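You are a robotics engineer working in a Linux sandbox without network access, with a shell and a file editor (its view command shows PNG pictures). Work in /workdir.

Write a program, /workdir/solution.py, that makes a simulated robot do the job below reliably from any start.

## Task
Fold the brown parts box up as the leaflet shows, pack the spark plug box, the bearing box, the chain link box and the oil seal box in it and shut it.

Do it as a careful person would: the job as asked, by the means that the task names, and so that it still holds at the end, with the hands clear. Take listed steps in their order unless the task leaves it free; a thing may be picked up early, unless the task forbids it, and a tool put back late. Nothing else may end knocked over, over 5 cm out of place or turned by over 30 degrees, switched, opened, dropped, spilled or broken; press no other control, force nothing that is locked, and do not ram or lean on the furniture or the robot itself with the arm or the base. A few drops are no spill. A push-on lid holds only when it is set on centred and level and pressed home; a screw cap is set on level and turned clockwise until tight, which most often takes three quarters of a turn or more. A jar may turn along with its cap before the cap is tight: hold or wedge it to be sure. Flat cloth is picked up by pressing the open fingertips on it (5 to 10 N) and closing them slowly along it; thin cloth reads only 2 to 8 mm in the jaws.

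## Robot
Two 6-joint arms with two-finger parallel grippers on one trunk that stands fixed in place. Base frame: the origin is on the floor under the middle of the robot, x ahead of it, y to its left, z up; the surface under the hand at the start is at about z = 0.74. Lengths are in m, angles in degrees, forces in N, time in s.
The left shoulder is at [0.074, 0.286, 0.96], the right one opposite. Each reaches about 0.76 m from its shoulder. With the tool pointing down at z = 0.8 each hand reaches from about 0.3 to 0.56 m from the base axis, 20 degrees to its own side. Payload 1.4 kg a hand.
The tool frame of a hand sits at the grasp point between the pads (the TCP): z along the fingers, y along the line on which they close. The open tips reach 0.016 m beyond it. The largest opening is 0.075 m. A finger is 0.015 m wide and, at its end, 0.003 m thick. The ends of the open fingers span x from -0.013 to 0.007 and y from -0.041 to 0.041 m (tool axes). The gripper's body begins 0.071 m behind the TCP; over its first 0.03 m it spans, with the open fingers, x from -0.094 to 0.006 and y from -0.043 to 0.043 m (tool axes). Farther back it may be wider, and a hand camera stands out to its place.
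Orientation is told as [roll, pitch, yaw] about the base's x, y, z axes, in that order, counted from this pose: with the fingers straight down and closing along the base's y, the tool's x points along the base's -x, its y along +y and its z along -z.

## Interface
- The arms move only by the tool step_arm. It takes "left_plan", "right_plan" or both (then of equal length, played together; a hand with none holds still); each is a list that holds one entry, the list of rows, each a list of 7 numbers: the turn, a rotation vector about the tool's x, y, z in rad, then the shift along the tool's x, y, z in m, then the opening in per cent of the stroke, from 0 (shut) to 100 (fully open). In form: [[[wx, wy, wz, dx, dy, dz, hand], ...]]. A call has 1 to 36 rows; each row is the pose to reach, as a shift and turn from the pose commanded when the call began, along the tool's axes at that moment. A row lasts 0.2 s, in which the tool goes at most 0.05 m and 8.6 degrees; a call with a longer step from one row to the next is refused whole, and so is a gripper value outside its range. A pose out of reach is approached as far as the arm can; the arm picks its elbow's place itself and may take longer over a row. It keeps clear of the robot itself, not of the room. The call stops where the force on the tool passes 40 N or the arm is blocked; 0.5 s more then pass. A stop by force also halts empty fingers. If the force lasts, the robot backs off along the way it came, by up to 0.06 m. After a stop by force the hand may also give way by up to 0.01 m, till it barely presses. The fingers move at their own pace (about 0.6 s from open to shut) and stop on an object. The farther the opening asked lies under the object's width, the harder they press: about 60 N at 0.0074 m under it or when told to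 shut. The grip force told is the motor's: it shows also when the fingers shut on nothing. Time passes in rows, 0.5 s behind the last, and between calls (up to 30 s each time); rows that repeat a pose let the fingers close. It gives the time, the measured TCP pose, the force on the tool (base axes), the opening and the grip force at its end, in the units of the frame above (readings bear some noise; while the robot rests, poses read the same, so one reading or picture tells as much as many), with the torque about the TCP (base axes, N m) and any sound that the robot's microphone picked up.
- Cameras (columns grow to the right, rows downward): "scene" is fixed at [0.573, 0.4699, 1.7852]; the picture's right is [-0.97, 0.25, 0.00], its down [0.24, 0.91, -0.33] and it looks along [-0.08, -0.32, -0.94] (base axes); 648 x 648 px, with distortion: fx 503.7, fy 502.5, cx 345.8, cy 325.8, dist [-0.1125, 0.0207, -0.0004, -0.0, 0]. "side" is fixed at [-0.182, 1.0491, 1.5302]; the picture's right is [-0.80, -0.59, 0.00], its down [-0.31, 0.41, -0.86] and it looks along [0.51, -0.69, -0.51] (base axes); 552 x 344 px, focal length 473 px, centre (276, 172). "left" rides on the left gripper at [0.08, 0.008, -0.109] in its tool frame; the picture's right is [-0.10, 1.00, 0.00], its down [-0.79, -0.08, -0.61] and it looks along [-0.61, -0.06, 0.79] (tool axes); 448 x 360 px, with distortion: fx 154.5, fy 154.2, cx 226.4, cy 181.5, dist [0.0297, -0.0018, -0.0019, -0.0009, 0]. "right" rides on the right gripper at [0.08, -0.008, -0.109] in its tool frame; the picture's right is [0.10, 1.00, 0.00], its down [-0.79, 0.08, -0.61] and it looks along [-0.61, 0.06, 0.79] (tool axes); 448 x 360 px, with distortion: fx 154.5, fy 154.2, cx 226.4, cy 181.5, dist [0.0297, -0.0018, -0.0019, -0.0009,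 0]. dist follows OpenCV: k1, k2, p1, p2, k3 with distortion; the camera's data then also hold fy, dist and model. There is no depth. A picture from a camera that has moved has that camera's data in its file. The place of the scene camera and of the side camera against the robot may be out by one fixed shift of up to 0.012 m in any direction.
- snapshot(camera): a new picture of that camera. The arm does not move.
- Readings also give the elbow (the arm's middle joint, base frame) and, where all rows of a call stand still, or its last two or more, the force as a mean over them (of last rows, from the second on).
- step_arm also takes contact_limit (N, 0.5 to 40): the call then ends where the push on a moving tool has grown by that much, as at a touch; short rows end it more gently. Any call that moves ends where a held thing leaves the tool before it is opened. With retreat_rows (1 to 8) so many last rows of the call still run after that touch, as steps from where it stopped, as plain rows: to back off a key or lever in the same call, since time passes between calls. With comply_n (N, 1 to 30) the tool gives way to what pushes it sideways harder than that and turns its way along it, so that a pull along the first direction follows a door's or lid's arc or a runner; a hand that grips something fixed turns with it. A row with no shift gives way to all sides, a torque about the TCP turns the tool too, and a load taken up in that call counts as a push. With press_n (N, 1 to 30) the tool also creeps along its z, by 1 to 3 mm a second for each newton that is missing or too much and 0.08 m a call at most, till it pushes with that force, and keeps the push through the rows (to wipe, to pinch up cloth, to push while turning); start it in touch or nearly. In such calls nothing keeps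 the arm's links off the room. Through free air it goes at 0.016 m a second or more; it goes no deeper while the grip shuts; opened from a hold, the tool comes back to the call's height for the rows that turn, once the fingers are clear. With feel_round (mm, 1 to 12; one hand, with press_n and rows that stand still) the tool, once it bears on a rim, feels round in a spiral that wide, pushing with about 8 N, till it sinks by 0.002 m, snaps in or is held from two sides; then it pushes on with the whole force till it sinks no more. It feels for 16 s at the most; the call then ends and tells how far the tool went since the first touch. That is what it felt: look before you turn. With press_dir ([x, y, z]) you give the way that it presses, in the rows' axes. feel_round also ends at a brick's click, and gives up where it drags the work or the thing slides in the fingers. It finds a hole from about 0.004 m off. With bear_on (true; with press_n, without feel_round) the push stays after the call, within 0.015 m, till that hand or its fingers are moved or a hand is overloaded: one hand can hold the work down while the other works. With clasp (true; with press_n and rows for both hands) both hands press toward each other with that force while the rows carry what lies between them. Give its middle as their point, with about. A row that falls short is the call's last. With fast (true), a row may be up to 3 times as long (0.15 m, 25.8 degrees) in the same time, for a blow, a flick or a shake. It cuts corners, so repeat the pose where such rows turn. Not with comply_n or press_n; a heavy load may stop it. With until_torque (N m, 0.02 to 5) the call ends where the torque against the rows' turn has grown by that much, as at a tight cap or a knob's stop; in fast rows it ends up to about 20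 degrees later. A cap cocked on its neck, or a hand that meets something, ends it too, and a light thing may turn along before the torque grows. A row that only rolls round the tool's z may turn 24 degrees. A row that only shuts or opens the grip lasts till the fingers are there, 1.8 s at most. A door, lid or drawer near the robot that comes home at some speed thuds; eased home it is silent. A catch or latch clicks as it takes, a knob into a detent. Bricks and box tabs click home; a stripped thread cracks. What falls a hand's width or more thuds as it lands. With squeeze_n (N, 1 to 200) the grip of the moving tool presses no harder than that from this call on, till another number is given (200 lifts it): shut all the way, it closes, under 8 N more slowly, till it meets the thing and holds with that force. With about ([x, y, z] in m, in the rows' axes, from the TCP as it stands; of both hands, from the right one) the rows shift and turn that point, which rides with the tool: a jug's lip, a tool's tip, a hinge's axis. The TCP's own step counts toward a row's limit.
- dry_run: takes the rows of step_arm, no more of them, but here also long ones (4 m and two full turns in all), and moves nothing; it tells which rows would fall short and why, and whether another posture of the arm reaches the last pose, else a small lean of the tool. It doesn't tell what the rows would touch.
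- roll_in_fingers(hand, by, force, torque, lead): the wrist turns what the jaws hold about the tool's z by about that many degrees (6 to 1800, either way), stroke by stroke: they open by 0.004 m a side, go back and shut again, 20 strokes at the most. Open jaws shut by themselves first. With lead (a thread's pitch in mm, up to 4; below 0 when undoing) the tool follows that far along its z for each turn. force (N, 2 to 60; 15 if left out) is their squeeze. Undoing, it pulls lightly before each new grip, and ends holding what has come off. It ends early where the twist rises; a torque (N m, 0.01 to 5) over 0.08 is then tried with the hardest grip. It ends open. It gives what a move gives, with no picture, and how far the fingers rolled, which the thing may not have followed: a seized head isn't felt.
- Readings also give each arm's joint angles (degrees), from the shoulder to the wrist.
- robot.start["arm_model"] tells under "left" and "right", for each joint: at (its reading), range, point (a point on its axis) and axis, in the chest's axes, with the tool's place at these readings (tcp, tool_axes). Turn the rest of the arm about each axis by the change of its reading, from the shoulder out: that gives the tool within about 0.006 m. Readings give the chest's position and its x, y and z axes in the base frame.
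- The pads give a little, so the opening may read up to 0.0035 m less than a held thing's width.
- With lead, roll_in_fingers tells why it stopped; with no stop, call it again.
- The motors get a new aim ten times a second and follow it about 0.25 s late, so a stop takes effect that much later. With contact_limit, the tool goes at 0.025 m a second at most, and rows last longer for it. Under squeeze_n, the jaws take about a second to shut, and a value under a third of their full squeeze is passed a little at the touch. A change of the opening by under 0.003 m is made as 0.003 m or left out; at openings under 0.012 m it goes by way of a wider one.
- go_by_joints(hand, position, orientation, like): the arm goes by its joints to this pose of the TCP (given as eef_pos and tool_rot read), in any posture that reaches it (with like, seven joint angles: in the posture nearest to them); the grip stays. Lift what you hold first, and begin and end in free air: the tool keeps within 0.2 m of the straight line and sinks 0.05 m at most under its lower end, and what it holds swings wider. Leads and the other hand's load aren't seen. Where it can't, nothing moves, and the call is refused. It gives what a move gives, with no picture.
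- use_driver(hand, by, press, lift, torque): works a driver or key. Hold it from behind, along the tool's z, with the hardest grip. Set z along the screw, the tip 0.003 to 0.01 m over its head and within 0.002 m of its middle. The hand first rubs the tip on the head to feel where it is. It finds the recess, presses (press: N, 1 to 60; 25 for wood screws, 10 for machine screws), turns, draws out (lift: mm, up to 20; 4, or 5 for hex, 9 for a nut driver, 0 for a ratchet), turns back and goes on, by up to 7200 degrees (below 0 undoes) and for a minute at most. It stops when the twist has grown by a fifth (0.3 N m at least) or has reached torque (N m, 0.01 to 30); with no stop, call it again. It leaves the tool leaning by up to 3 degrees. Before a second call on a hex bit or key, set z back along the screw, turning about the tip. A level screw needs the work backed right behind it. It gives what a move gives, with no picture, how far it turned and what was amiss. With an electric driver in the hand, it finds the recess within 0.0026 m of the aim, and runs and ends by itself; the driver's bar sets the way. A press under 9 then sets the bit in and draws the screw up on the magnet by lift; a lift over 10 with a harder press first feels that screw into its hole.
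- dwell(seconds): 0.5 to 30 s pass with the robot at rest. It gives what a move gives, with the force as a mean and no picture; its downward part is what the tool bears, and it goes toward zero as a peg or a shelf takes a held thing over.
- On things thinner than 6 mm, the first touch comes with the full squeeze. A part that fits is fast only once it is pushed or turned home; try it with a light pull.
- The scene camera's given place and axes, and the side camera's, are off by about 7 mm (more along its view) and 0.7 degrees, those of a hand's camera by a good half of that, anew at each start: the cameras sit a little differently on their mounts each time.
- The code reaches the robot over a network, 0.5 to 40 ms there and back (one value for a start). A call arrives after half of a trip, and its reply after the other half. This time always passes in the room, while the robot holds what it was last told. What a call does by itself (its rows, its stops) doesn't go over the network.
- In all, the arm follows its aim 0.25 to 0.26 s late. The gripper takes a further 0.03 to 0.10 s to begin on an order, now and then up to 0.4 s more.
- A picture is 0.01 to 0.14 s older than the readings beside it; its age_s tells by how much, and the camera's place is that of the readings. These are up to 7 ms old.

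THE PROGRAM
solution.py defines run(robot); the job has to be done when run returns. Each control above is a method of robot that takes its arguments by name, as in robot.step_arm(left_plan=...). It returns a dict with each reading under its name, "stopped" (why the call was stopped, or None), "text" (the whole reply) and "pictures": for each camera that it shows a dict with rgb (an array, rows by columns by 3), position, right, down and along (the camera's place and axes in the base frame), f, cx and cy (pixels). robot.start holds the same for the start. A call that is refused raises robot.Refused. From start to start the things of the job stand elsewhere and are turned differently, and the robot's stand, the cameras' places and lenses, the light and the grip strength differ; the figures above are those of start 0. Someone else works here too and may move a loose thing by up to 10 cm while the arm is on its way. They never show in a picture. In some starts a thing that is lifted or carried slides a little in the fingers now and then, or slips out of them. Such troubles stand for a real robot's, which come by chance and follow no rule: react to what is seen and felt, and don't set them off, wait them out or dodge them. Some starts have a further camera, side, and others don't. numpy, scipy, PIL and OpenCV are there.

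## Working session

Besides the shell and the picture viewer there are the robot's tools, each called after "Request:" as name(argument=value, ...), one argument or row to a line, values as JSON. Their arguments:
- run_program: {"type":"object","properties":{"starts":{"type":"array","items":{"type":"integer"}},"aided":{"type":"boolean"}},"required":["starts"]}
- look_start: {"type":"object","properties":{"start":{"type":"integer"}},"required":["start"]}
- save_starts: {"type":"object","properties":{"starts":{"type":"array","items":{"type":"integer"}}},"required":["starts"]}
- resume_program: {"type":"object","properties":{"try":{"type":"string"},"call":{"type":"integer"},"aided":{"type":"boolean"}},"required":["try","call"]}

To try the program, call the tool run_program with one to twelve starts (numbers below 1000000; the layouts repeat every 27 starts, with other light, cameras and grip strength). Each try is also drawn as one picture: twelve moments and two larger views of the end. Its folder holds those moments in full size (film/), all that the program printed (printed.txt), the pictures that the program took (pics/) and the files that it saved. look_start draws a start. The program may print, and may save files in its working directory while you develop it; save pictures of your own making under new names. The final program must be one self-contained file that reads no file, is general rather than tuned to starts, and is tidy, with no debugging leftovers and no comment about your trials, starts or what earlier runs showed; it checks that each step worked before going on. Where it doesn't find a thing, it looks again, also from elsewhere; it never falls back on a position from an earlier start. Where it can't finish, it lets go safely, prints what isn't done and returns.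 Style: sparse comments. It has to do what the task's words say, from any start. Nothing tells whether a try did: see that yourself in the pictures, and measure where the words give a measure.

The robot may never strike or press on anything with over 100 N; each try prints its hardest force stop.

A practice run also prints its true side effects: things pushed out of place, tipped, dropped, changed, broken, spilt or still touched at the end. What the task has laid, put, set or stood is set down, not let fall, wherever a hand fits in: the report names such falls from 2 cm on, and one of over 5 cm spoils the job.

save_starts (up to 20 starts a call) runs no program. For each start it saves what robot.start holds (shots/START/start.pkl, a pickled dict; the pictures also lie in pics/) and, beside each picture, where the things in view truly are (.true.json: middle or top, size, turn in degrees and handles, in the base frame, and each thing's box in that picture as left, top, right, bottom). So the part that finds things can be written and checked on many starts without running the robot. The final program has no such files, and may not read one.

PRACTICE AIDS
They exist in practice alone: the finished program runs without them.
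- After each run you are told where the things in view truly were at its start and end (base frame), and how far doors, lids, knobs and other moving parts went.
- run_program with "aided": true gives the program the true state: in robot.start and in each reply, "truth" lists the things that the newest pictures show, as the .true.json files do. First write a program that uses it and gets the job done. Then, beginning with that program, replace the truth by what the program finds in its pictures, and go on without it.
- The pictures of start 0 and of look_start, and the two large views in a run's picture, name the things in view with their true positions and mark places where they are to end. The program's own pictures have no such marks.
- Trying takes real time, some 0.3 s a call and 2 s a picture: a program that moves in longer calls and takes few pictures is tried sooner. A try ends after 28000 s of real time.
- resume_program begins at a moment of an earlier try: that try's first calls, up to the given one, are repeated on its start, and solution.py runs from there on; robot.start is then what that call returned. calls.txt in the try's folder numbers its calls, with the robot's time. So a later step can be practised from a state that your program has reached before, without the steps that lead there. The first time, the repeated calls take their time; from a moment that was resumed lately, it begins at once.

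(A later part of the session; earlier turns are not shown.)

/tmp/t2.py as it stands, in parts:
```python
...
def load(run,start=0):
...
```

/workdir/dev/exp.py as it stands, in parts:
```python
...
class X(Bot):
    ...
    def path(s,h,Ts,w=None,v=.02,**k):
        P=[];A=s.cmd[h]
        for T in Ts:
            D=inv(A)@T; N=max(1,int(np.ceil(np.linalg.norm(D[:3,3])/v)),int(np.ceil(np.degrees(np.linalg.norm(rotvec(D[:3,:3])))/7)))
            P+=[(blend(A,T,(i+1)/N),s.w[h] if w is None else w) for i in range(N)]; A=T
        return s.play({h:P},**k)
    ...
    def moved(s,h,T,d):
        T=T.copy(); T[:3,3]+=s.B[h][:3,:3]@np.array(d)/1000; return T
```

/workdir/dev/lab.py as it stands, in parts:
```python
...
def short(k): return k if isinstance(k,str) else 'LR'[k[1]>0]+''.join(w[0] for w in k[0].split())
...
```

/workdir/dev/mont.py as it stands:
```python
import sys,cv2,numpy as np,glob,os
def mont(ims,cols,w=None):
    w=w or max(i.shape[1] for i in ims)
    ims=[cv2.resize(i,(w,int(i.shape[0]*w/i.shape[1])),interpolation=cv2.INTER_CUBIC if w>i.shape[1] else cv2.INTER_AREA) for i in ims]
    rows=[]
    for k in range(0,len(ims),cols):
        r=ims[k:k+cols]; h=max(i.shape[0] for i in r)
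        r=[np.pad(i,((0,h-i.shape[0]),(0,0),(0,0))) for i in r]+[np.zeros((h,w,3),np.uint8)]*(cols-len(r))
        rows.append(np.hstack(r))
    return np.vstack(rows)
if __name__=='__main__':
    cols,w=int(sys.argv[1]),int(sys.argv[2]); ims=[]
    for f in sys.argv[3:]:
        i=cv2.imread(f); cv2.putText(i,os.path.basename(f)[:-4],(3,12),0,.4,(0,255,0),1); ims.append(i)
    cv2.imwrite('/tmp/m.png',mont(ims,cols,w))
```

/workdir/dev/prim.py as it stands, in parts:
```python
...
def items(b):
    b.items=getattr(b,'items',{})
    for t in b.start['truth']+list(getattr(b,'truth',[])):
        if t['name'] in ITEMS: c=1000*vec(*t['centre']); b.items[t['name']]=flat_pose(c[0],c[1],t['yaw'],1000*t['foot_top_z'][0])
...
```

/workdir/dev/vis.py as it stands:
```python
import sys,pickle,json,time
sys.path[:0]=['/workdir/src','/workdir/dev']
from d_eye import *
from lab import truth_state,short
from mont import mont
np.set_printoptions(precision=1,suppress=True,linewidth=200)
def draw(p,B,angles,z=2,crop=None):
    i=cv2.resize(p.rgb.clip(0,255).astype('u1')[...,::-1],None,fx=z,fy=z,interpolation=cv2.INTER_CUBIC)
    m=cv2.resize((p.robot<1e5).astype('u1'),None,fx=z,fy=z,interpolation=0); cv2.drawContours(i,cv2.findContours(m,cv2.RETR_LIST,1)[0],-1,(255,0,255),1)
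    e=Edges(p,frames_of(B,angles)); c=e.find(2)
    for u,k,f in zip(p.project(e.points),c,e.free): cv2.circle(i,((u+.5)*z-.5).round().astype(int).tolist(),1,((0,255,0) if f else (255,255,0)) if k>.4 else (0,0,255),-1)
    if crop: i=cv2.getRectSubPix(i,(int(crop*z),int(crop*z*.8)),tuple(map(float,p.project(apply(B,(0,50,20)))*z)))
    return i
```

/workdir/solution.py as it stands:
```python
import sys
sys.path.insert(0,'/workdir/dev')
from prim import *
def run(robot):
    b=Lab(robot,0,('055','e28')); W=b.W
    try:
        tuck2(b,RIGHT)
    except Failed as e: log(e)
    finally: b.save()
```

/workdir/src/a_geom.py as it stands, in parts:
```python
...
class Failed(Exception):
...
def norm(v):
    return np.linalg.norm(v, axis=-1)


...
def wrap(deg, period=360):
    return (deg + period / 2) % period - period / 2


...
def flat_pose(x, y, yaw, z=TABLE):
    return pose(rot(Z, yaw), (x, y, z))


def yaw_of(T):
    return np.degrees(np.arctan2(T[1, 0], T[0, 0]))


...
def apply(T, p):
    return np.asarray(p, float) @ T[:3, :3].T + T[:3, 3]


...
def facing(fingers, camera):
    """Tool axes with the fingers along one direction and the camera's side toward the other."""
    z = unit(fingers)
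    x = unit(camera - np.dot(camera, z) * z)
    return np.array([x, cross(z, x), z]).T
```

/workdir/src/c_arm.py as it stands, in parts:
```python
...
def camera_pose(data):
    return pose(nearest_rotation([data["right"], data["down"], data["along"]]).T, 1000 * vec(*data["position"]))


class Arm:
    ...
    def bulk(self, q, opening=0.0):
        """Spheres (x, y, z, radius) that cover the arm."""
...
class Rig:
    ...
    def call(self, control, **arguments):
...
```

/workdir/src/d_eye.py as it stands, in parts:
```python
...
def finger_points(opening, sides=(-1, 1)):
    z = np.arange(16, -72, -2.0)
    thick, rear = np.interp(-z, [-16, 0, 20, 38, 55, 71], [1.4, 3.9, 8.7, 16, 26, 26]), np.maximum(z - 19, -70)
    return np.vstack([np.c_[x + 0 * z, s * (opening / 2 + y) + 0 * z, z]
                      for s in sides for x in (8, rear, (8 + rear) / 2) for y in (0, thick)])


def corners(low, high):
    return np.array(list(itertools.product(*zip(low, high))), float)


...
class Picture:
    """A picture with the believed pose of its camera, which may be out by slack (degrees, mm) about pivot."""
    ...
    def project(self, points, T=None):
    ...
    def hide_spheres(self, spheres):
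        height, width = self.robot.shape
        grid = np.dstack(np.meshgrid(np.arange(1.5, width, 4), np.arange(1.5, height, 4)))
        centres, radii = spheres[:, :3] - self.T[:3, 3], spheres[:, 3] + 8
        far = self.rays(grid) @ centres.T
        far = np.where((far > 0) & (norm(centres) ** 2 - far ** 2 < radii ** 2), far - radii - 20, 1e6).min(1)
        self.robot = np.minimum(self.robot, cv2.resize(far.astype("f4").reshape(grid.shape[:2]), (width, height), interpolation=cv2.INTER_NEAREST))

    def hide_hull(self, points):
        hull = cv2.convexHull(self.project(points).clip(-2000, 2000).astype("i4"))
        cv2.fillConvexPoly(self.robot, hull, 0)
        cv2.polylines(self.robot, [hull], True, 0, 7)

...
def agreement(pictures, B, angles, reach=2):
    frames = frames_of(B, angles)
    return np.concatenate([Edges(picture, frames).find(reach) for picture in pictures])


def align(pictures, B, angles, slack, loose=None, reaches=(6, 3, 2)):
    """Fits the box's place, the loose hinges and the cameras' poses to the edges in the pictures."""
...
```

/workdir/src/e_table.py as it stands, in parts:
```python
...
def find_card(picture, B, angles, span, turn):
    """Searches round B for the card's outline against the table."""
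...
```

```bash
cd /workdir; cat > src/f_bench.py <<'E'
from e_table import *  # build: drop

BOTH = (LEFT, RIGHT)
WALL = 52.5
SWING = {"side": (0, 120), "front ear": (-50, 130), "back ear": (-50, 130), "front": (0, 96), "top": (-6, 100),
         "inner": (-6, 112), "back": (0, 96), "lid": (-10, 96), "wing": (-6, 130), "flap": (-6, 110)}


def hand(side, out=0, back=0, turn=0):
    """Fingers down, the hand leaning out to its own side and back toward the robot, its camera turned outward."""
    return facing((-side * np.tan(np.radians(out)), np.tan(np.radians(back)), -1), rot(Z, side * turn) @ -Y)


def outside(*distances):
    d = np.stack(np.broadcast_arrays(*distances), -1)
    return norm(d.clip(0)) + d.max(-1).clip(None, 0)


def block_gap(T, size, points):
    x, y, z = np.moveaxis(apply(inv(T), points), -1, 0)
    return outside(np.abs(x) - size[0] / 2, np.abs(y) - size[1] / 2, np.where(z > size[2], z - size[2], -99))


def apart(A, B):
    """How far the box's walls lie apart in two of its poses."""
    return norm(A[:2, 3] - B[:2, 3]) + 2 * abs(wrap(yaw_of(A) - yaw_of(B)))


def merit(pictures, B, angles):
    return (agreement(pictures, B, angles) - 0.4).sum()


def scan(pictures, B, angles, name):
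    """The angle of a hinge that the pictures bear out best."""
    def best(trials):
        return max(trials, key=lambda a: merit(pictures, B, {**angles, name: a}) - min(1.5, abs(a - angles[name]) / 12))

    coarse = best([angles[name], *range(*SWING[name if name in SWING else name[0]], 5)])
    return best(coarse + np.arange(-3, 4, 1.5))


def fit_box(pictures, B, angles, unsure):
    """The box's pose and angles, from a rough pose and with the unsure hinges searched all through their swing."""
    B, _ = align(pictures[:1], B, angles, (2, 5), reaches=(5, 3, 2))
    B, angles = align(pictures, B, angles, (1, 2), {name: 2 for name, a in angles.items() if a})
    for name in unsure * min(2, len(unsure)):
        angles[name] = scan(pictures, B, angles, name)
    if unsure:
        B, angles = align(pictures, B, angles, (1, 2), {name: 1.5 for name in unsure}, (3, 2))
    clear = agreement(pictures, B, angles)
    return (clear - 0.4).sum(), len(clear), B, angles


class Bench(Rig):
    """What is known of the table: the box's pose B and its hinges' angles, and the things round it."""

    def __init__(self, robot):
        super().__init__(robot)
        self.B, self.angles, self.items = None, dict.fromkeys(HINGES, 0.0), {}
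        self.scene, self.scene_slack = camera_pose(robot.start["pictures"]["scene"]), (0.02, 0.5)

    def picture(self, side=None, data=None):
        """A picture from one hand's camera or else the scene camera, with the robot masked."""
        own = self.arms.get(side)
        camera = own.name if own else "scene"
        data = data or self.call("snapshot", camera=camera)["pictures"][camera]
        picture = Picture(data, own.now @ own.mount, (0.7, 2.5), own.tip()) if own else Picture(data, self.scene, self.scene_slack)
        for arm in self.arms.values():
            if arm is not own:
                picture.hide_spheres(arm.bulk(arm.q, arm.width))
        if own:
            for part in (finger_points(own.width, (-1,)), finger_points(own.width, (1,)), corners((-94, -60, -105), (6, 60, -68))):
                picture.hide_hull(apply(own.now, part))
        return picture

    def look(self, *sides, expect=None, span=120):
        """Finds the box anew; expect holds the likely angles of the hinges that have moved."""
        pictures = [self.picture(side) for side in (None, *sides)]
        angles, unsure = {**self.angles, **(expect or {})}, list(expect or ())
        fits = [fit_box(pictures, self.B, angles, unsure)]
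        found, _ = find_card(pictures[0], self.B, fits[0][3], span, span / 3)
        if apart(found, fits[0][2]) > 7:
            fits.append(fit_box(pictures, found, angles, unsure))
        total, count, B, angles = max(fits, key=lambda fit: fit[0])
        if count < 25 or total < 0:
            raise Failed("the box isn't seen")
        self.B, self.angles = B, angles
E
cat > /tmp/t7.py <<'E'
import sys; sys.path.insert(0,'/tmp')
from t2 import *
from f_bench import *
import itertools
rng=np.random.default_rng(0)
class Fake(Bench):
    def __init__(s): pass
    def picture(s,side=None): return s.P[side]
runs=[(a.split(':')[0],int(a.split(':')[1])) for a in sys.argv[1:]]
for run,st in runs:
    tags={int(l.split()[0]):l.split()[2] for l in open(f'/workdir/runs/{run}_start{st}/log.txt') if l[0].isdigit()}
    G=[]; prev=None
    for e,p,own in load(run,st):
        if G and e['n']==G[-1][-1][0]['n']+1: G[-1].append((e,p,own))
        else: G.append([(e,p,own)])
    for g in G:
        e=g[-1][0]; P={own.side if own else None:p for _,p,own in g}; A={**dict.fromkeys(HINGES,0.),**e['angles']}
        if None not in P or e['B'][2,2]<cos(2): continue
        ch=[k for k in HINGES if prev and abs(A[k]-prev[k])>6]; prev0=prev; prev=A
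        b=Fake(); b.P=P; b.angles={k:a+rng.normal()*1.5*(abs(a)>2) for k,a in A.items()}; big=rng.random()<.3
        d=rng.normal(size=3)*((30,30,8) if big else (3,3,1)); b.B=flat_pose(e['B'][0,3]+d[0],e['B'][1,3]+d[1],yaw_of(e['B'])+d[2]); t=time.time()
        try: b.look(*[k for k in P if k],expect={k:(A[k]+rng.normal()*6 if rng.random()<.6 else prev0[k]) for k in ch}); ok=''
        except Failed as x: ok='FAIL'
        D=inv(e['B'])@b.B
        print(run,e['n'],tags.get(e['n'],tags.get(e['n']+1)),'big'*big,ok,D[:2,3],round(yaw_of(D),1),{short(k):(round(A[k]),round(b.angles[k]-A[k])) for k in HINGES if k in ch or abs(b.angles[k]-A[k])>4},
          [(apply(p.T@inv(p.believed),p.pivot)-p.pivot) for k,p in P.items() if k],round(time.time()-t,1))
E
python /tmp/t7.py 045:19 046:19 044:0 054:0 055:0 2>&1 | sed -E 's/array//g; s/ +/ /g'
```

```text
045 5 dragged [0.3 0.2] 0.0 {} [] 0.1
045 18 off big [ 0.2 -0.1] 0.3 {'Rs': (82, 0), 'Rfe': (-28, 0), 'Rbe': (-28, -2)} [([ 0.4, -0.2, 1.3])] 2.1
045 32 off big [ 0.1 -0.1] 0.2 {'Ls': (86, 0), 'Lfe': (-38, 0), 'Lbe': (-38, 2)} [([0.8, 0.2, 1.1])] 2.0
045 43 off [-0.4 0.4] 0.1 {'Lfe': (87, -1)} [([-0.6, -0.3, 0.9])] 0.4
045 59 off [0.1 0.6] -0.1 {'Rfe': (88, 3)} [([-1. , 0.2, 2.4])] 0.4
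045 74 down FAIL [-2.5 3.4] 0.8 {'front': (17, 1)} [([ 0.1, -0.9, 0.1])] 0.3
046 79 up [0.4 1. ] -0.1 {} [([-3.5, 2.5, 2.1])] 0.2
046 108 up big [-0.8 0.4] 0.0 {'front': (90, -1), 'top': (75, 5), 'inner': (104, -4), 'Rs': (89, 0)} [([ 0.4, -0.8, 0.9])] 2.2
044 125 shifted big [ 0.4 -0.7] 0.1 {} [([-0.1, -0.2, 0.2])] 0.3
044 135 off [ 0.5 -0.7] 0.3 {'Lbe': (90, -3)} [([1.4, 0.7, 0.5])] 0.4
044 147 off big [ 0.2 -0.5] 0.2 {'Rbe': (89, -2)} [([1.5, 0.9, 0.4])] 0.6
044 159 end [0.9 0. ] 0.3 {'back': (16, 1)} [([ 0.4, -0.5, -0.4])] 0.3
054 252 hoisted [0.7 1.4] 0.9 {} [([ 1.3, 0.6, -0.6])] 0.2
054 257 None [0.6 1.2] 0.8 {'Rs': (90, 4)} [([-0.4, 0.8, -0.3])] 0.2
054 263 flat [0.6 0.5] 0.3 {'back': (0, -1), 'Ls': (90, -4), 'Rw': (22, -13)} [([ 0.6, -1.3, 0.2])] 0.6
054 273 off [0.3 0.6] 0.5 {'Rw': (94, 5)} [([ 0.8, -0.9, 0.5])] 0.3
054 277 hoisted [0.6 0.9] 0.4 {'back': (12, -3)} [([ 1. , 0.4, -1. ])] 0.3
054 282 None big [0.3 0.9] 0.3 {} [([ 0.9, -0.2, 0.5]), ([ 2.1, 1. , -1.6])] 0.3
054 288 flat [1. 0.2] -0.0 {'back': (0, -1), 'Lw': (19, -2)} [([ 1. , 0.9, -0. ])] 1.0
054 298 off [0.9 0.3] -0.1 {'Lw': (93, 4)} [([ 1. , 1.4, -0.1])] 0.6
054 302 hoisted [-0.3 2.4] -0.4 {'back': (68, -3), 'lid': (8, 4)} [([ 0.4, -1.5, 0.6])] 0.6
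054 305 off [0.1 1.3] -0.1 {'back': (14, -2), 'lid': (0, 2)} [([ 1.2, 0.6, -0.2])] 0.5
055 316 None [0.1 0.9] 0.2 {} [([-1.1, 0.1, 0.1]), ([-0.1, 0.2, 1.4])] 0.2
055 323 under [-0.5 -0.1] -0.5 {} [([ 0.1, -0.5, 0.6]), ([ 1.5, 0.4, -0.1])] 0.2
055 327 back big [0.2 0.1] -0.4 {'top': (80, -4), 'back': (85, 5), 'lid': (7, -8)} [([-1.3, -1.8, -0.5]), ([ 0.1, -1.4, 0.7])] 1.9
055 331 e50 big FAIL [ 4.2 -16.3] 10.4 {'lid': (38, 1)} [([ 1. , -1.7, 1.2]), ([-0.1, -0.4, 0.6])] 0.9
055 336 e28 big FAIL [-54.4 -9.9] 6.5 {'lid': (62, -1)} [([ 1.4, -0.7, 1.6]), ([ 1.2, -1.5, 1.2])] 0.9
055 340 free big [-0.2 -1.1] 2.0 {} [([ 0.2, 2.6, -0.1]), ([-0. , -2. , 0.6])] 0.2
055 346 flap [0.8 0.9] 1.1 {'lid': (69, 5), 'flap': (90, -9)} [([-1.9, 0.2, 0.2]), ([ 1.2, -1.6, 1. ])] 1.1
055 350 e16 [ 1. -1.6] 1.0 {'lid': (76, 2)} [([-1.6, -0.2, -0.5]), ([ 1. , -0. , 2.3])] 0.5
055 354 A [ 0.8 -0.9] 0.7 {} [([-2.5, 0.8, -0. ]), ([ 1.6, -1.9, 2.4])] 0.2
055 361 e0 FAIL [-1.8 -1. ] -1.4 {'top': (92, 0), 'inner': (88, -1)} [([-1.5, 0.9, -0.1]), ([-0.9, -0. , 0.3])] 1.1
055 365 off big [0.8 0.7] 0.6 {} [([-1.2, 0.3, -1.6]), ([ 0. , -1.4, 0.2])] 0.4
055 369 later big [0.8 0.1] 0.5 {} [([-1.4, 0.4, -1.1]), ([ 0.8, -1.4, 0.7])] 0.4
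```

```bash
cd /workdir; cat > /tmp/t8.py <<'E'
import sys; sys.path.insert(0,'/tmp')
from t2 import *
from f_bench import *
ims=[]
for run,st,ns in (('045',19,(73,74)),('055',0,(359,360,361,367))):
  for e,p,own in load(run,st):
    if e['n'] in ns:
        align([p],e['B'],e['angles'],(.001,.001)); g=agreement([p],e['B'],e['angles']); print(e['n'],e['cam'],len(g),g.mean())
        ims.append(draw(p,e['B'],e['angles'],2,None if own else 280))
cv2.imwrite('/tmp/m.png',mont(ims,3,640))
E
python /tmp/t8.py
```

```text
73 right 269 0.3038576949491223
74 scene 233 0.6094927463107697
359 scene 441 0.5818108577546782
360 left 338 0.617765916706359
361 right 371 0.12664706552850344
367 scene 470 0.5794921416162712
```

View /tmp/m.png

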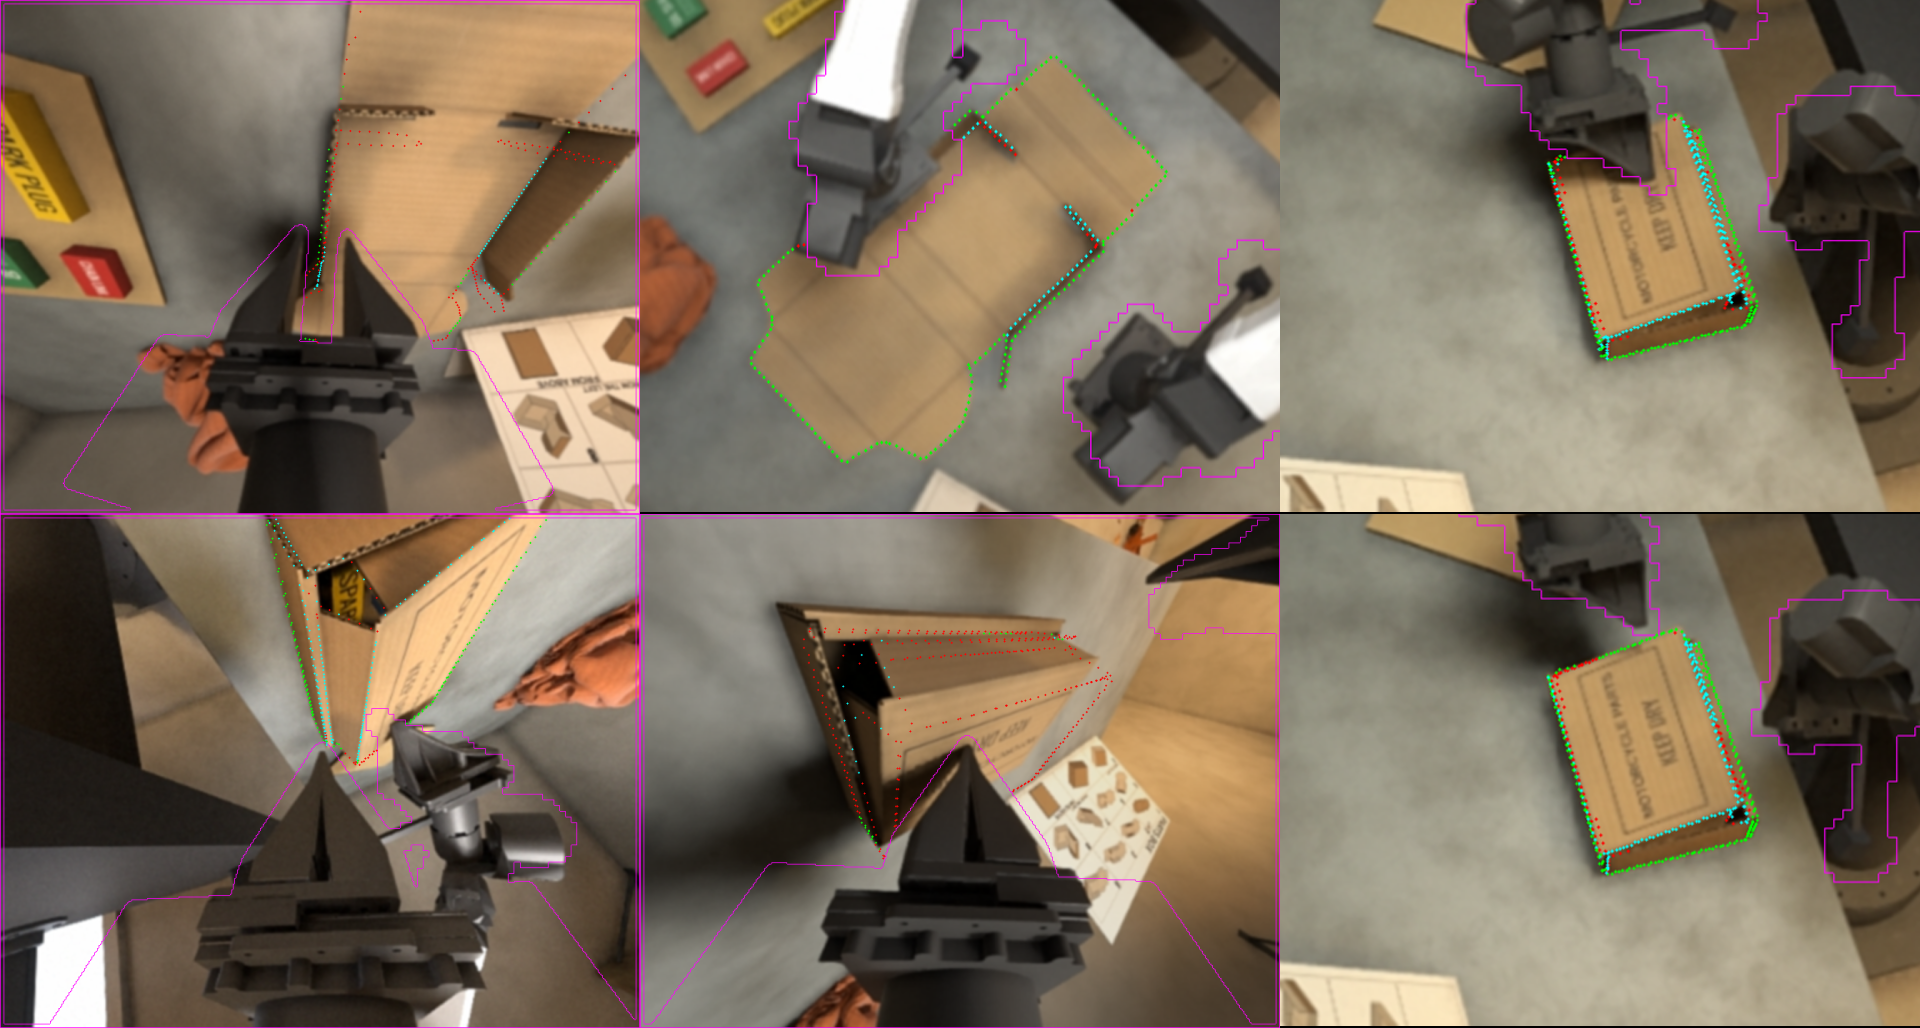

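```bash
cd /workdir; ls /tmp/*.png | head -40; cat runs/057_start0/solution.py | tail -8; cat runs/057_start0/log.txt runs/054_start0/log.txt | sed -E 's/ t=[0-9.]*//; s/ (inner|top|front|Rfe|Lfe|Rs|Ls|Rbe|Lbe)=[-0-9.?]+//g; s/ +/ /g' | cut -c1-200;  cat runs/043_start0/log.txt | sed -E 's/ t=[0-9.]*//; s/ (Rfe|Lfe|Rs|Ls|Rbe|Lbe)=[-0-9.?]+//g; s/ +/ /g' | cut -c1-200
```

```text
/tmp/a.png
/tmp/b.png
/tmp/g0.png
/tmp/g1.png
/tmp/g2.png
/tmp/m.png
/tmp/m1.png
/tmp/m2.png
        def at(a,f=3,gap=0):
            p,n=touch({k:a},k,50,292,R); return W(p-n*gap,R,w=0,push=f*n,v=70),n
        b.hop(s,at(62,0,15)[0]); b.hop(-s,press(30)); b.go(-s,press(5),press(0,20))
        for st in [(64,75,85),(95,),(105,),(115,)]:
            b.go(s,*[at(a,5)[0] for a in st]); b.rep(f'flap{st[-1]}',s,TIP,('right',))
        b.go(s,at(100,2)[0],at(80,0)[0],at(60,0,10)[0]); b.rep('off',s,TIP,('right',))
    except Failed as e: log(e)
    finally: b.save()
303 flap85 goal[ 50. 268.5 37.4] tip[ 50. 263.2 34.6] F[-4. 13. -3.] w0.0 box[326. 32. 740.] -97.8 t0 Rw=94 Lw=93 flap=90
305 flap95 goal[ 50. 260.2 39. ] tip[ 49.1 257. 34.7] F[-3. 12. -3.] w0.0 box[326. 32. 740.] -97.8 t0 Rw=94 Lw=93 flap=98
307 flap105 goal[ 50. 252.9 39.1] tip[ 50.1 252. 35.9] F[-2. 11. -3.] w0.0 box[326. 32. 740.] -97.8 t0 Rw=94 Lw=93 flap=106
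309 flap115 goal[ 50. 246.3 38.1] tip[ 50. 248.1 34.2] F[-2. 12. -2.] w0.0 box[326. 32. 740.] -97.8 t0 Rw=94 Lw=93 flap=112
311 off goal[ 50. 297. 19.9] tip[ 49.3 298.9 20.4] F[ 2. -9. 3.] w0.0 box[326. 32. 740.] -97.8 t0 Rw=94 Lw=93 flap=64
252 hoisted goal[ 56.1 167.3 185. ] tip[ 55.6 164.2 182.7] F[-1. 8. -1.] w0.0 box[335. 23. 740.] -93.7 t0 back=12 flap=64
255 off goal[103. 273.7 84. ] tip[102.5 274.1 81.4] F[-2. 13. -2.] w0.0 box[335. 23. 740.] -93.7 t0 back=12 flap=64
263 flat goal[ -0.7 175.2 3. ] tip[ 0.8 170.5 -0. ] F[-3. -0. 19.] w0.0 box[335. 23. 740.] -93.9 t0 Rw=22 flap=64
 60 {1: (4.4, array([109.3, 207.3, 27.1]))}
 100 {1: (5.2, array([ 92.7, 205.8, 30.8]))}
 145 {1: (4.7, array([ 70.5, 205.3, 20.8]))}
 176 {1: (3.6, array([ 64.5, 204.9, 5.6]))}
269 over goal[ 61.4 205. 7.4] tip[ 65. 204.5 3.6] F[ 7. -6. 17.] w0.0 box[335. 23. 740.] -93.9 t0 Rw=172 flap=64
273 off goal[139. 204.3 62.7] tip[139.9 201.4 60.1] F[-1. 5. -3.] w0.0 box[335. 23. 740.] -93.9 t0 back=3 Rw=94 flap=64
CHECKPOINT wingR call 273
277 hoisted goal[ 53.6 169.5 185. ] tip[ 56.1 168. 182.3] F[-2. 7. -0.] w0.0 box[326. 32. 740.] -98.1 t0 back=12 Rw=94 flap=64
280 off goal[103. 273.7 84. ] tip[104.7 274.6 82.7] F[-2. 10. -3.] w0.0 box[326. 32. 740.] -98.1 t0 back=12 Rw=94 flap=64
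288 flat goal[ 1.5 174.8 3. ] tip[ 0.9 169.8 -0.5] F[ 5. -3. 21.] w0.0 box[326. 32. 740.] -97.8 t0 Rw=94 Lw=19 flap=64
 60 {-1: (4.7, array([-110.3, 206.5, 27. ]))}
 100 {-1: (4.2, array([-89.9, 206.7, 32.2]))}
 145 {-1: (4.1, array([-69.1, 206. , 22.1]))}
 176 {-1: (3.4, array([-62. , 205.8, 6.3]))}
294 over goal[-61.4 205. 7.4] tip[-63. 205.2 3.4] F[-2. -4. 16.] w0.0 box[326. 32. 740.] -97.8 t0 Rw=94 Lw=172 flap=64
298 off goal[-139.9 204.6 62.7] tip[-141.1 204.5 63.4] F[-0. -0. -2.] w0.0 box[326. 32. 740.] -97.8 t0 back=3 Rw=94 Lw=93 flap=64
CHECKPOINT wingL call 298
302 hoisted goal[ 57.6 106.4 200. ] tip[ 57.3 107. 198.5] F[-1. 7. 2.] w0.0 box[325. 32. 740.] -98.1 t0 back=68 Rw=94 lid=8 Lw=93 flap=68
305 off goal[102.9 255.8 114. ] tip[103.8 256.3 112.7] F[-2. 10. -3.] w0.0 box[324. 32. 740.] -98.1 t0 back=14 Rw=94 Lw=93 flap=64
CHECKPOINT up call 305
95 rock0 goal[ 55. -68.5 10. ] tip[ 53.2 -65.7 11.4] F[ 0. -1. 5.] w12.8 box[476. 51. 740.] -90.0 t0 inner=103.3 top=70.9 front=89.4
97 rock5 goal[ 54.2 -66.8 10. ] tip[ 51.2 -67.3 12.1] F[-4. 7. 1.] w11.2 box[475. 49. 740.] -90.5 t0 inner=109.5 top=68.5 front=89.8
99 rock10 goal[ 54.8 -65.6 10. ] tip[ 51.7 -65.6 13. ] F[-1. 5. 2.] w14.4 box[473. 48. 740.] -91.7 t0 inner=109.4 top=64.3 front=89.5
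101 rock14 goal[ 54.7 -65.8 10.1] tip[ 51.2 -65.7 13.3] F[3. 4. 6.] w16.4 box[471. 46. 741.] -92.7 t1 inner=110.6 top=60.0 front=89.4
103 rock5 goal[ 55. -67.2 9.9] tip[ 52.1 -67.4 11.5] F[ 4. -1. 4.] w12.4 box[470. 46. 740.] -93.2 t0 inner=105.5 top=70.1 front=89.5
105 rock-5 goal[ 55. -68.5 10. ] tip[ 54.1 -67.9 10.9] F[-5. 1. 5.] w8.8 box[470. 46. 740.] -93.2 t0 inner=108.2 top=72.0 front=90.5
107 rock-10 goal[ 52.7 -71. 8.5] tip[ 54.4 -68.6 9.8] F[-2. -3. 5.] w10.4 box[472. 45. 741.] -92.2 t1 inner=103.5 top=76.8 front=90.5
 SOUND 108 step_arm heard: click, click
 # 108 ['heard: click, click'] [array([ 0., 1., 23.]), array([-4., 3., 8.])]
109 rock-15 goal[ 52.6 -72. 5.9] tip[ 55.4 -70.1 8.8] F[-3. -5. 8.] w13.6 box[474. 43. 743.] -91.2 t2 inner=99.8 top=80.7 front=90.5 back=2
111 rock0 goal[ 54.4 -68.2 15.4] tip[ 52.4 -67.9 12. ] F[-4. 5. -8.] w8.8 box[474. 43. 740.] -91.1 t0 inner=100.1 top=80.3 front=89.7
113 open goal[ 55. -68. 10.] tip[ 55.3 -69.2 9.1] F[-3. 6. -2.] w30.4 box[474. 43. 740.] -91.1 t0 inner=99.2 top=79.9 front=89.5
116 up goal[ 55. -68. 100.] tip[ 54.2 -65.9 99.1] F[-0. 1. -3.] w30.4 box[474. 43. 740.] -91.1 t0 inner=99.2 top=79.9 front=89.5
CHECKPOINT seated call 116
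```

```bash
cd /workdir; cat > /tmp/t9.py <<'E'
import sys; sys.path.insert(0,'/workdir/dev')
from vis import *
from f_bench import *
L=pickle.load(open('/workdir/dev/layouts.pkl','rb')); out=[]
for s in range(27):
    st=pickle.load(open(f'/workdir/shots/{s}/start.pkl','rb')); d=st['pictures']['scene']; p=Picture(d,camera_pose(d),(1,1))
    u,v=np.meshgrid(np.linspace(215,-215,860),np.linspace(300,-3,606)); P=np.dstack([v*sin(30),u,v*cos(30)])
    px=p.project(apply(L[s]['leaflet'],P)).astype('f4'); a=abs(cv2.contourArea(px[[0,0,-1,-1],[0,-1,-1,0]]))
    if px.min()>0 and px.max()<648: out.append((a,s,cv2.remap(d['rgb'],px,None,cv2.INTER_CUBIC)[...,::-1]))
out.sort(key=lambda k:-k[0]); print([(round(a),s) for a,s,_ in out[:5]]); cv2.imwrite('/tmp/m.png',np.hstack([o[2] for o in out[:2]]))
E
python /tmp/t9.py
```

```text
[(29838, 10), (27003, 4), (23211, 6), (23152, 12), (22928, 2)]
```

View /tmp/m.png

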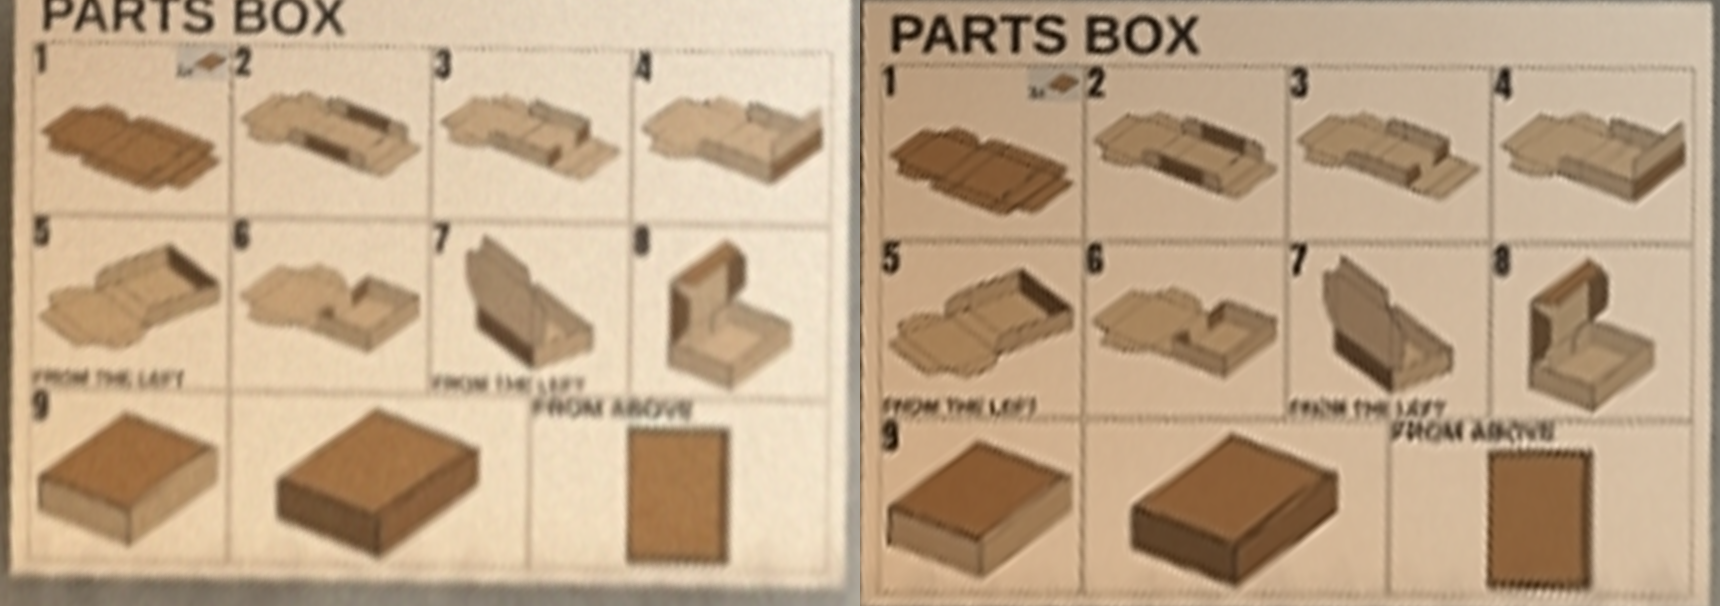

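```bash
cd /workdir; for r in 055 058 059 060; do echo == $r; cat runs/${r}_start0/log.txt | sed -E 's/ t=[0-9.]*//; s/ (inner|top|front|Rfe|Lfe|Rs|Ls|Rbe|Lbe)=[-0-9.?]+//g; s/ +/ /g; s/\. / /g; s/\.\]/]/g; s/box\[[^]]*\] [-0-9.]* t0//' | cut -c1-170; done; grep -A6 -E "box cost" runs/053_start0/log.txt | sed -E 's/ t=[0-9.]*//; s/box\[.*//' | head -30
```

```text
== 055
313 shifted goal[ 97.1 1.7 101.5] tip[96.2 3.9 99.9] F[-1 0 -2] w36.4  back=14 Rw=94 Lw=93? flap=64?
CHECKPOINT far call 313
323 under goal[ 78.5 209.1 11.5] tip[ 78.7 209 11.9] F[ 2 -14 5] w0.0  back=14 Rw=94 Lw=93? flap=64
327 back up goal[ 68 78.4 137.6] tip[ 68.5 79.7 135.7] F[-1 10 -2] w0.0  back=85? Rw=94 lid=7 Lw=93 flap=64
331 e50 goal[ 34.5 22.8 122 ] tip[ 33.3 24.6 121.5] F[-1 7 -1] w0.0  back=90? Rw=94 lid=38 Lw=93 flap=64
 145 {1: (3.3, array([ 33.5, 6.9, 105.5]))}
 152 {1: (3.1, array([34.1, 0.2, 96 ]))}
336 e28 goal[35.1 -1.2 97 ] tip[34.2 -0 96 ] F[-1 5 1] w0.0  back=90? Rw=94 lid=62 Lw=93 flap=64
CHECKPOINT e28 call 336
340 free goal[35.1 -0.6 97 ] tip[34.7 1.1 95.4] F[-0 3 0] w0.0  back=90? Rw=94 lid=62 Lw=93 flap=64
 85 {-1: (3.0, array([ -2.7, -67.4, 89.9]))}
 104 {-1: (3.9, array([ -2.2, -59.1, 85 ]))}
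346 flap in goal[ -0.2 -57.4 86.7] tip[ -2.5 -59.5 85 ] F[-3 -6 1] w0.0  back=85? Rw=94 lid=69 Lw=93 flap=90
350 e16 goal[ 0.1 -66 59.7] tip[ -2.4 -65.7 59.3] F[-1 -1 4] w0.0  back=86? Rw=94 lid=76 Lw=93? flap=90
354 A off goal[ 35.7 -12 79.8] tip[35.8 -9.6 81.6] F[ 7 -0 12] w0.0  back=86? Rw=94 lid=76 Lw=93? flap=90
 172 {1: (12.8, array([ 27.7, -11.1, 79.6]))}
 180 {1: (20.0, array([ 25.5, -14.7, 71 ]))}
 180 {1: (20.0, array([ 25.6, -15.9, 69.5]))}
361 e0 goal[ 48.4 -11.3 54.9] tip[ 38.8 -13.9 69.4] F[10 2 35] w0.0  back=86 Rw=93 lid=77 Lw=93? flap=90
365 off goal[ 86.7 -9.2 124.9] tip[ 86.6 -9 123.6] F[-0 1 -3] w0.0  back=86? Rw=93 lid=76 Lw=93 flap=90
370 later goal[ 86.7 -9.3 124.9] tip[ 86.7 -10.3 123.4] F[-0 0 -2] w0.0  back=86 Rw=93 lid=76 Lw=93 flap=90
== 058
340 slid goal[24.5 42.3 77.1] tip[23.6 43.2 74.7] F[ 2 -3 4] w0.0  back=90 Rw=94 lid=57 Lw=93 flap=64?
344 free goal[24.5 44 77.1] tip[24.2 43.4 74.8] F[ 1 -4 4] w0.0  back=90 Rw=94 lid=57 Lw=93 flap=64
350 flap in goal[ 0.1 -52.8 83.3] tip[ -4.8 -54.2 81.5] F[-2 -8 1] w0.0  back=90 Rw=94 lid=56 Lw=93 flap=105
354 e14 goal[ 0 -58.2 58.7] tip[ -5.6 -60.6 55.5] F[-1 -1 2] w0.0  back=90 Rw=94 lid=69 Lw=93 flap=103
358 A off goal[24.1 40.9 64.4] tip[22.1 38.5 58.6] F[ 0 -0 5] w0.0  back=90 Rw=94 lid=80 Lw=93 flap=64
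362 B off goal[23.7 32.7 90.6] tip[18.8 37 93.4] F[ 4 -6 1] w0.0  back=82 Rw=94 lid=58 Lw=93 flap=62
366 e0 goal[24.2 6.2 54.4] tip[25.2 3.4 54.1] F[ 1 1 21] w0.0  back=90 Rw=94 lid=88 Lw=93 flap=12
370 off goal[ 28.7 -2.1 124.4] tip[ 28.4 -0.2 122.4] F[-1 1 -4] w0.0  back=85? Rw=94 lid=68 Lw=93 flap=35
375 later goal[ 28.7 -2.1 124.4] tip[ 30.4 -1.2 122.1] F[-1 1 -4] w0.0  back=85? Rw=94 lid=68 Lw=93 flap=35
== 059
340 slid goal[24.8 22.1 86.1] tip[24.7 22 84.2] F[ 1 -2 3] w0.0  back=90 Rw=94 lid=61 Lw=93 flap=64
344 free goal[24.8 22.3 86.1] tip[25.4 20.4 84.1] F[ 1 -3 3] w0.0  back=90 Rw=94 lid=62 Lw=93 flap=64
350 flap in goal[ 1.3 -57.5 86 ] tip[ -2.5 -58.5 85.3] F[-3 -7 3] w0.0  back=86 Rw=94 lid=74 Lw=93? flap=86
354 e14 goal[ 0.8 -61.2 62.2] tip[ 1.9 -68.4 60.4] F[1 1 2] w0.0  back=86 Rw=94 lid=76 Lw=93 flap=85
358 A off goal[29.7 13.5 66.6] tip[30.1 4.1 58.3] F[-0 1 7] w0.0  back=90 Rw=94 lid=85 Lw=93 flap=43
362 e0 goal[25.5 12.2 59.6] tip[29.4 10.9 52.2] F[ 1 -0 2] w0.0  back=88 Rw=93 lid=95 Lw=92 flap=-60
366 off goal[ 25 12.5 124.9] tip[ 26.2 14.7 123.4] F[ 0 1 -4] w0.0  back=84 Rw=93 lid=67 Lw=92 flap=-7
371 later goal[ 24.9 12.5 124.9] tip[ 26.9 13.4 123 ] F[ 1 -0 -4] w0.0  back=84 Rw=93 lid=68 Lw=92 flap=-6
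== 060
340 slid goal[24.6 37.6 78.9] tip[23.5 38.1 77.6] F[-1 3 3] w0.0  back=90 Rw=94 lid=58 Lw=93 flap=64
344 free goal[24.6 37.8 78.9] tip[24.2 37.5 77.5] F[ 0 -3 3] w0.0  back=90 Rw=94 lid=58 Lw=93 flap=64
350 flap in goal[ 0.2 -48.9 97.2] tip[ -3 -51.3 95.1] F[-3 -9 1] w0.0  back=87 Rw=94 lid=66 Lw=93 flap=101
CHECKPOINT flapin call 350
354 e20 goal[ -0 -56.3 65.2] tip[ -5.1 -59.2 62.2] F[-1 -3 3] w0.0  back=88 Rw=94 lid=81 Lw=93 flap=100
358 press18 goal[23.8 30.9 65.4] tip[27.2 25.3 50.5] F[-0 1 7] w0.0  back=89 Rw=93 lid=94 Lw=93 flap=87
362 press22 goal[25 31 65.4] tip[29.2 27.2 50.5] F[-3 5 6] w0.0  back=89 Rw=93 lid=93 Lw=93 flap=87
366 A off goal[25 31 65.4] tip[30.2 28.8 53.1] F[-3 2 -2] w0.0  back=89 Rw=93 lid=94 Lw=93 flap=86
370 e0 goal[25 29.6 58.4] tip[28.7 28.5 52.3] F[ 2 -4 3] w0.0  back=88 Rw=93 lid=95 Lw=93 flap=84
374 off goal[ 24.6 28.6 124.9] tip[ 25.7 29.7 122.8] F[ 1 0 -3] w0.0  back=88 Rw=93 lid=95 Lw=93 flap=85
379 later goal[ 24.6 28.6 124.9] tip[ 26.6 28.1 122.5] F[ 0 0 -4] w0.0  back=88 Rw=93 lid=95 Lw=93 flap=85
bearing box cost 0.3 180 20 45.999999999907836
179 hover goal[295.9 175.9  76. ] tip[297.1 176.5  74.9] F[ 1. -8.  1.] w68.4 
182 grip goal[295.9 175.9  16. ] tip[298.3 179.4  15.5] F[-0. -1.  0.] w45.6 
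186 over goal[-55.   22.1  85. ] tip[-55.7  21.   84.8] F[ 7. -6. -0.] w45.6 
190 placed goal[-55.  22.  85.] tip[-57.5  21.9  83.4] F[-0. -1. -4.] w53.6 
  at [-51.6  20.7   3. ] -89
spark plug box cost 0.3 180 20 22.999999999953925
192 hover goal[363.5 125.5  76. ] tip[364.5 126.   75.9] F[-0.  7. -1.] w44.8 
195 grip goal[363.5 125.5  16. ] tip[366.2 128.1  14.6] F[-1. -7.  1.] w22.4 
199 over goal[-35. -32.  85.] tip[-35.4 -34.5  83.9] F[ 6. -5. -0.] w22.4 
203 placed goal[-35.  -30.1  85. ] tip[-37.5 -31.4  83.7] F[-1.  0. -4.] w31.2 
  at [-36.  -33.2   3. ] -90
chain link box cost 0.3 180 20 35.99999999992787
205 hover goal[293.9  36.3  76. ] tip[293.5  35.9  75.6] F[-2.  6. -1.] w58.4 
208 grip goal[293.9  36.3  16. ] tip[294.3  36.3  14.5] F[0. 0. 0.] w35.2 
212 over goal[ 7.9 41.1 85. ] tip[ 8.2 39.7 85.5] F[ 6. -5. -0.] w35.2 
216 placed goal[ 8. 41. 85.] tip[ 5.2 42.1 84.9] F[ 0.  1. -3.] w44.0 
  at [ 5.7 40.5  3. ] -90
oil seal box cost 0.3 180 20 49.99999999989982
218 hover goal[225.9  87.   76. ] tip[226.   87.5  76.4] F[-2.  5. -1.] w72.0 
221 grip goal[225.9  87.   16. ] tip[227.5  88.6  15.1] F[-1.  1.  2.] w48.8 
225 over goal[ 50.1 -18.9  85. ] tip[ 51.5 -20.5  82.9] F[-1.  3.  1.] w48.8 
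229 placed goal[ 49.9 -17.5  85. ] tip[ 47.6 -16.8  84.9] F[ 0.  1. -3.] w58.0 
  at [ 51.8 -20.2   3. ] -90
CHECKPOINT packed call 230
```

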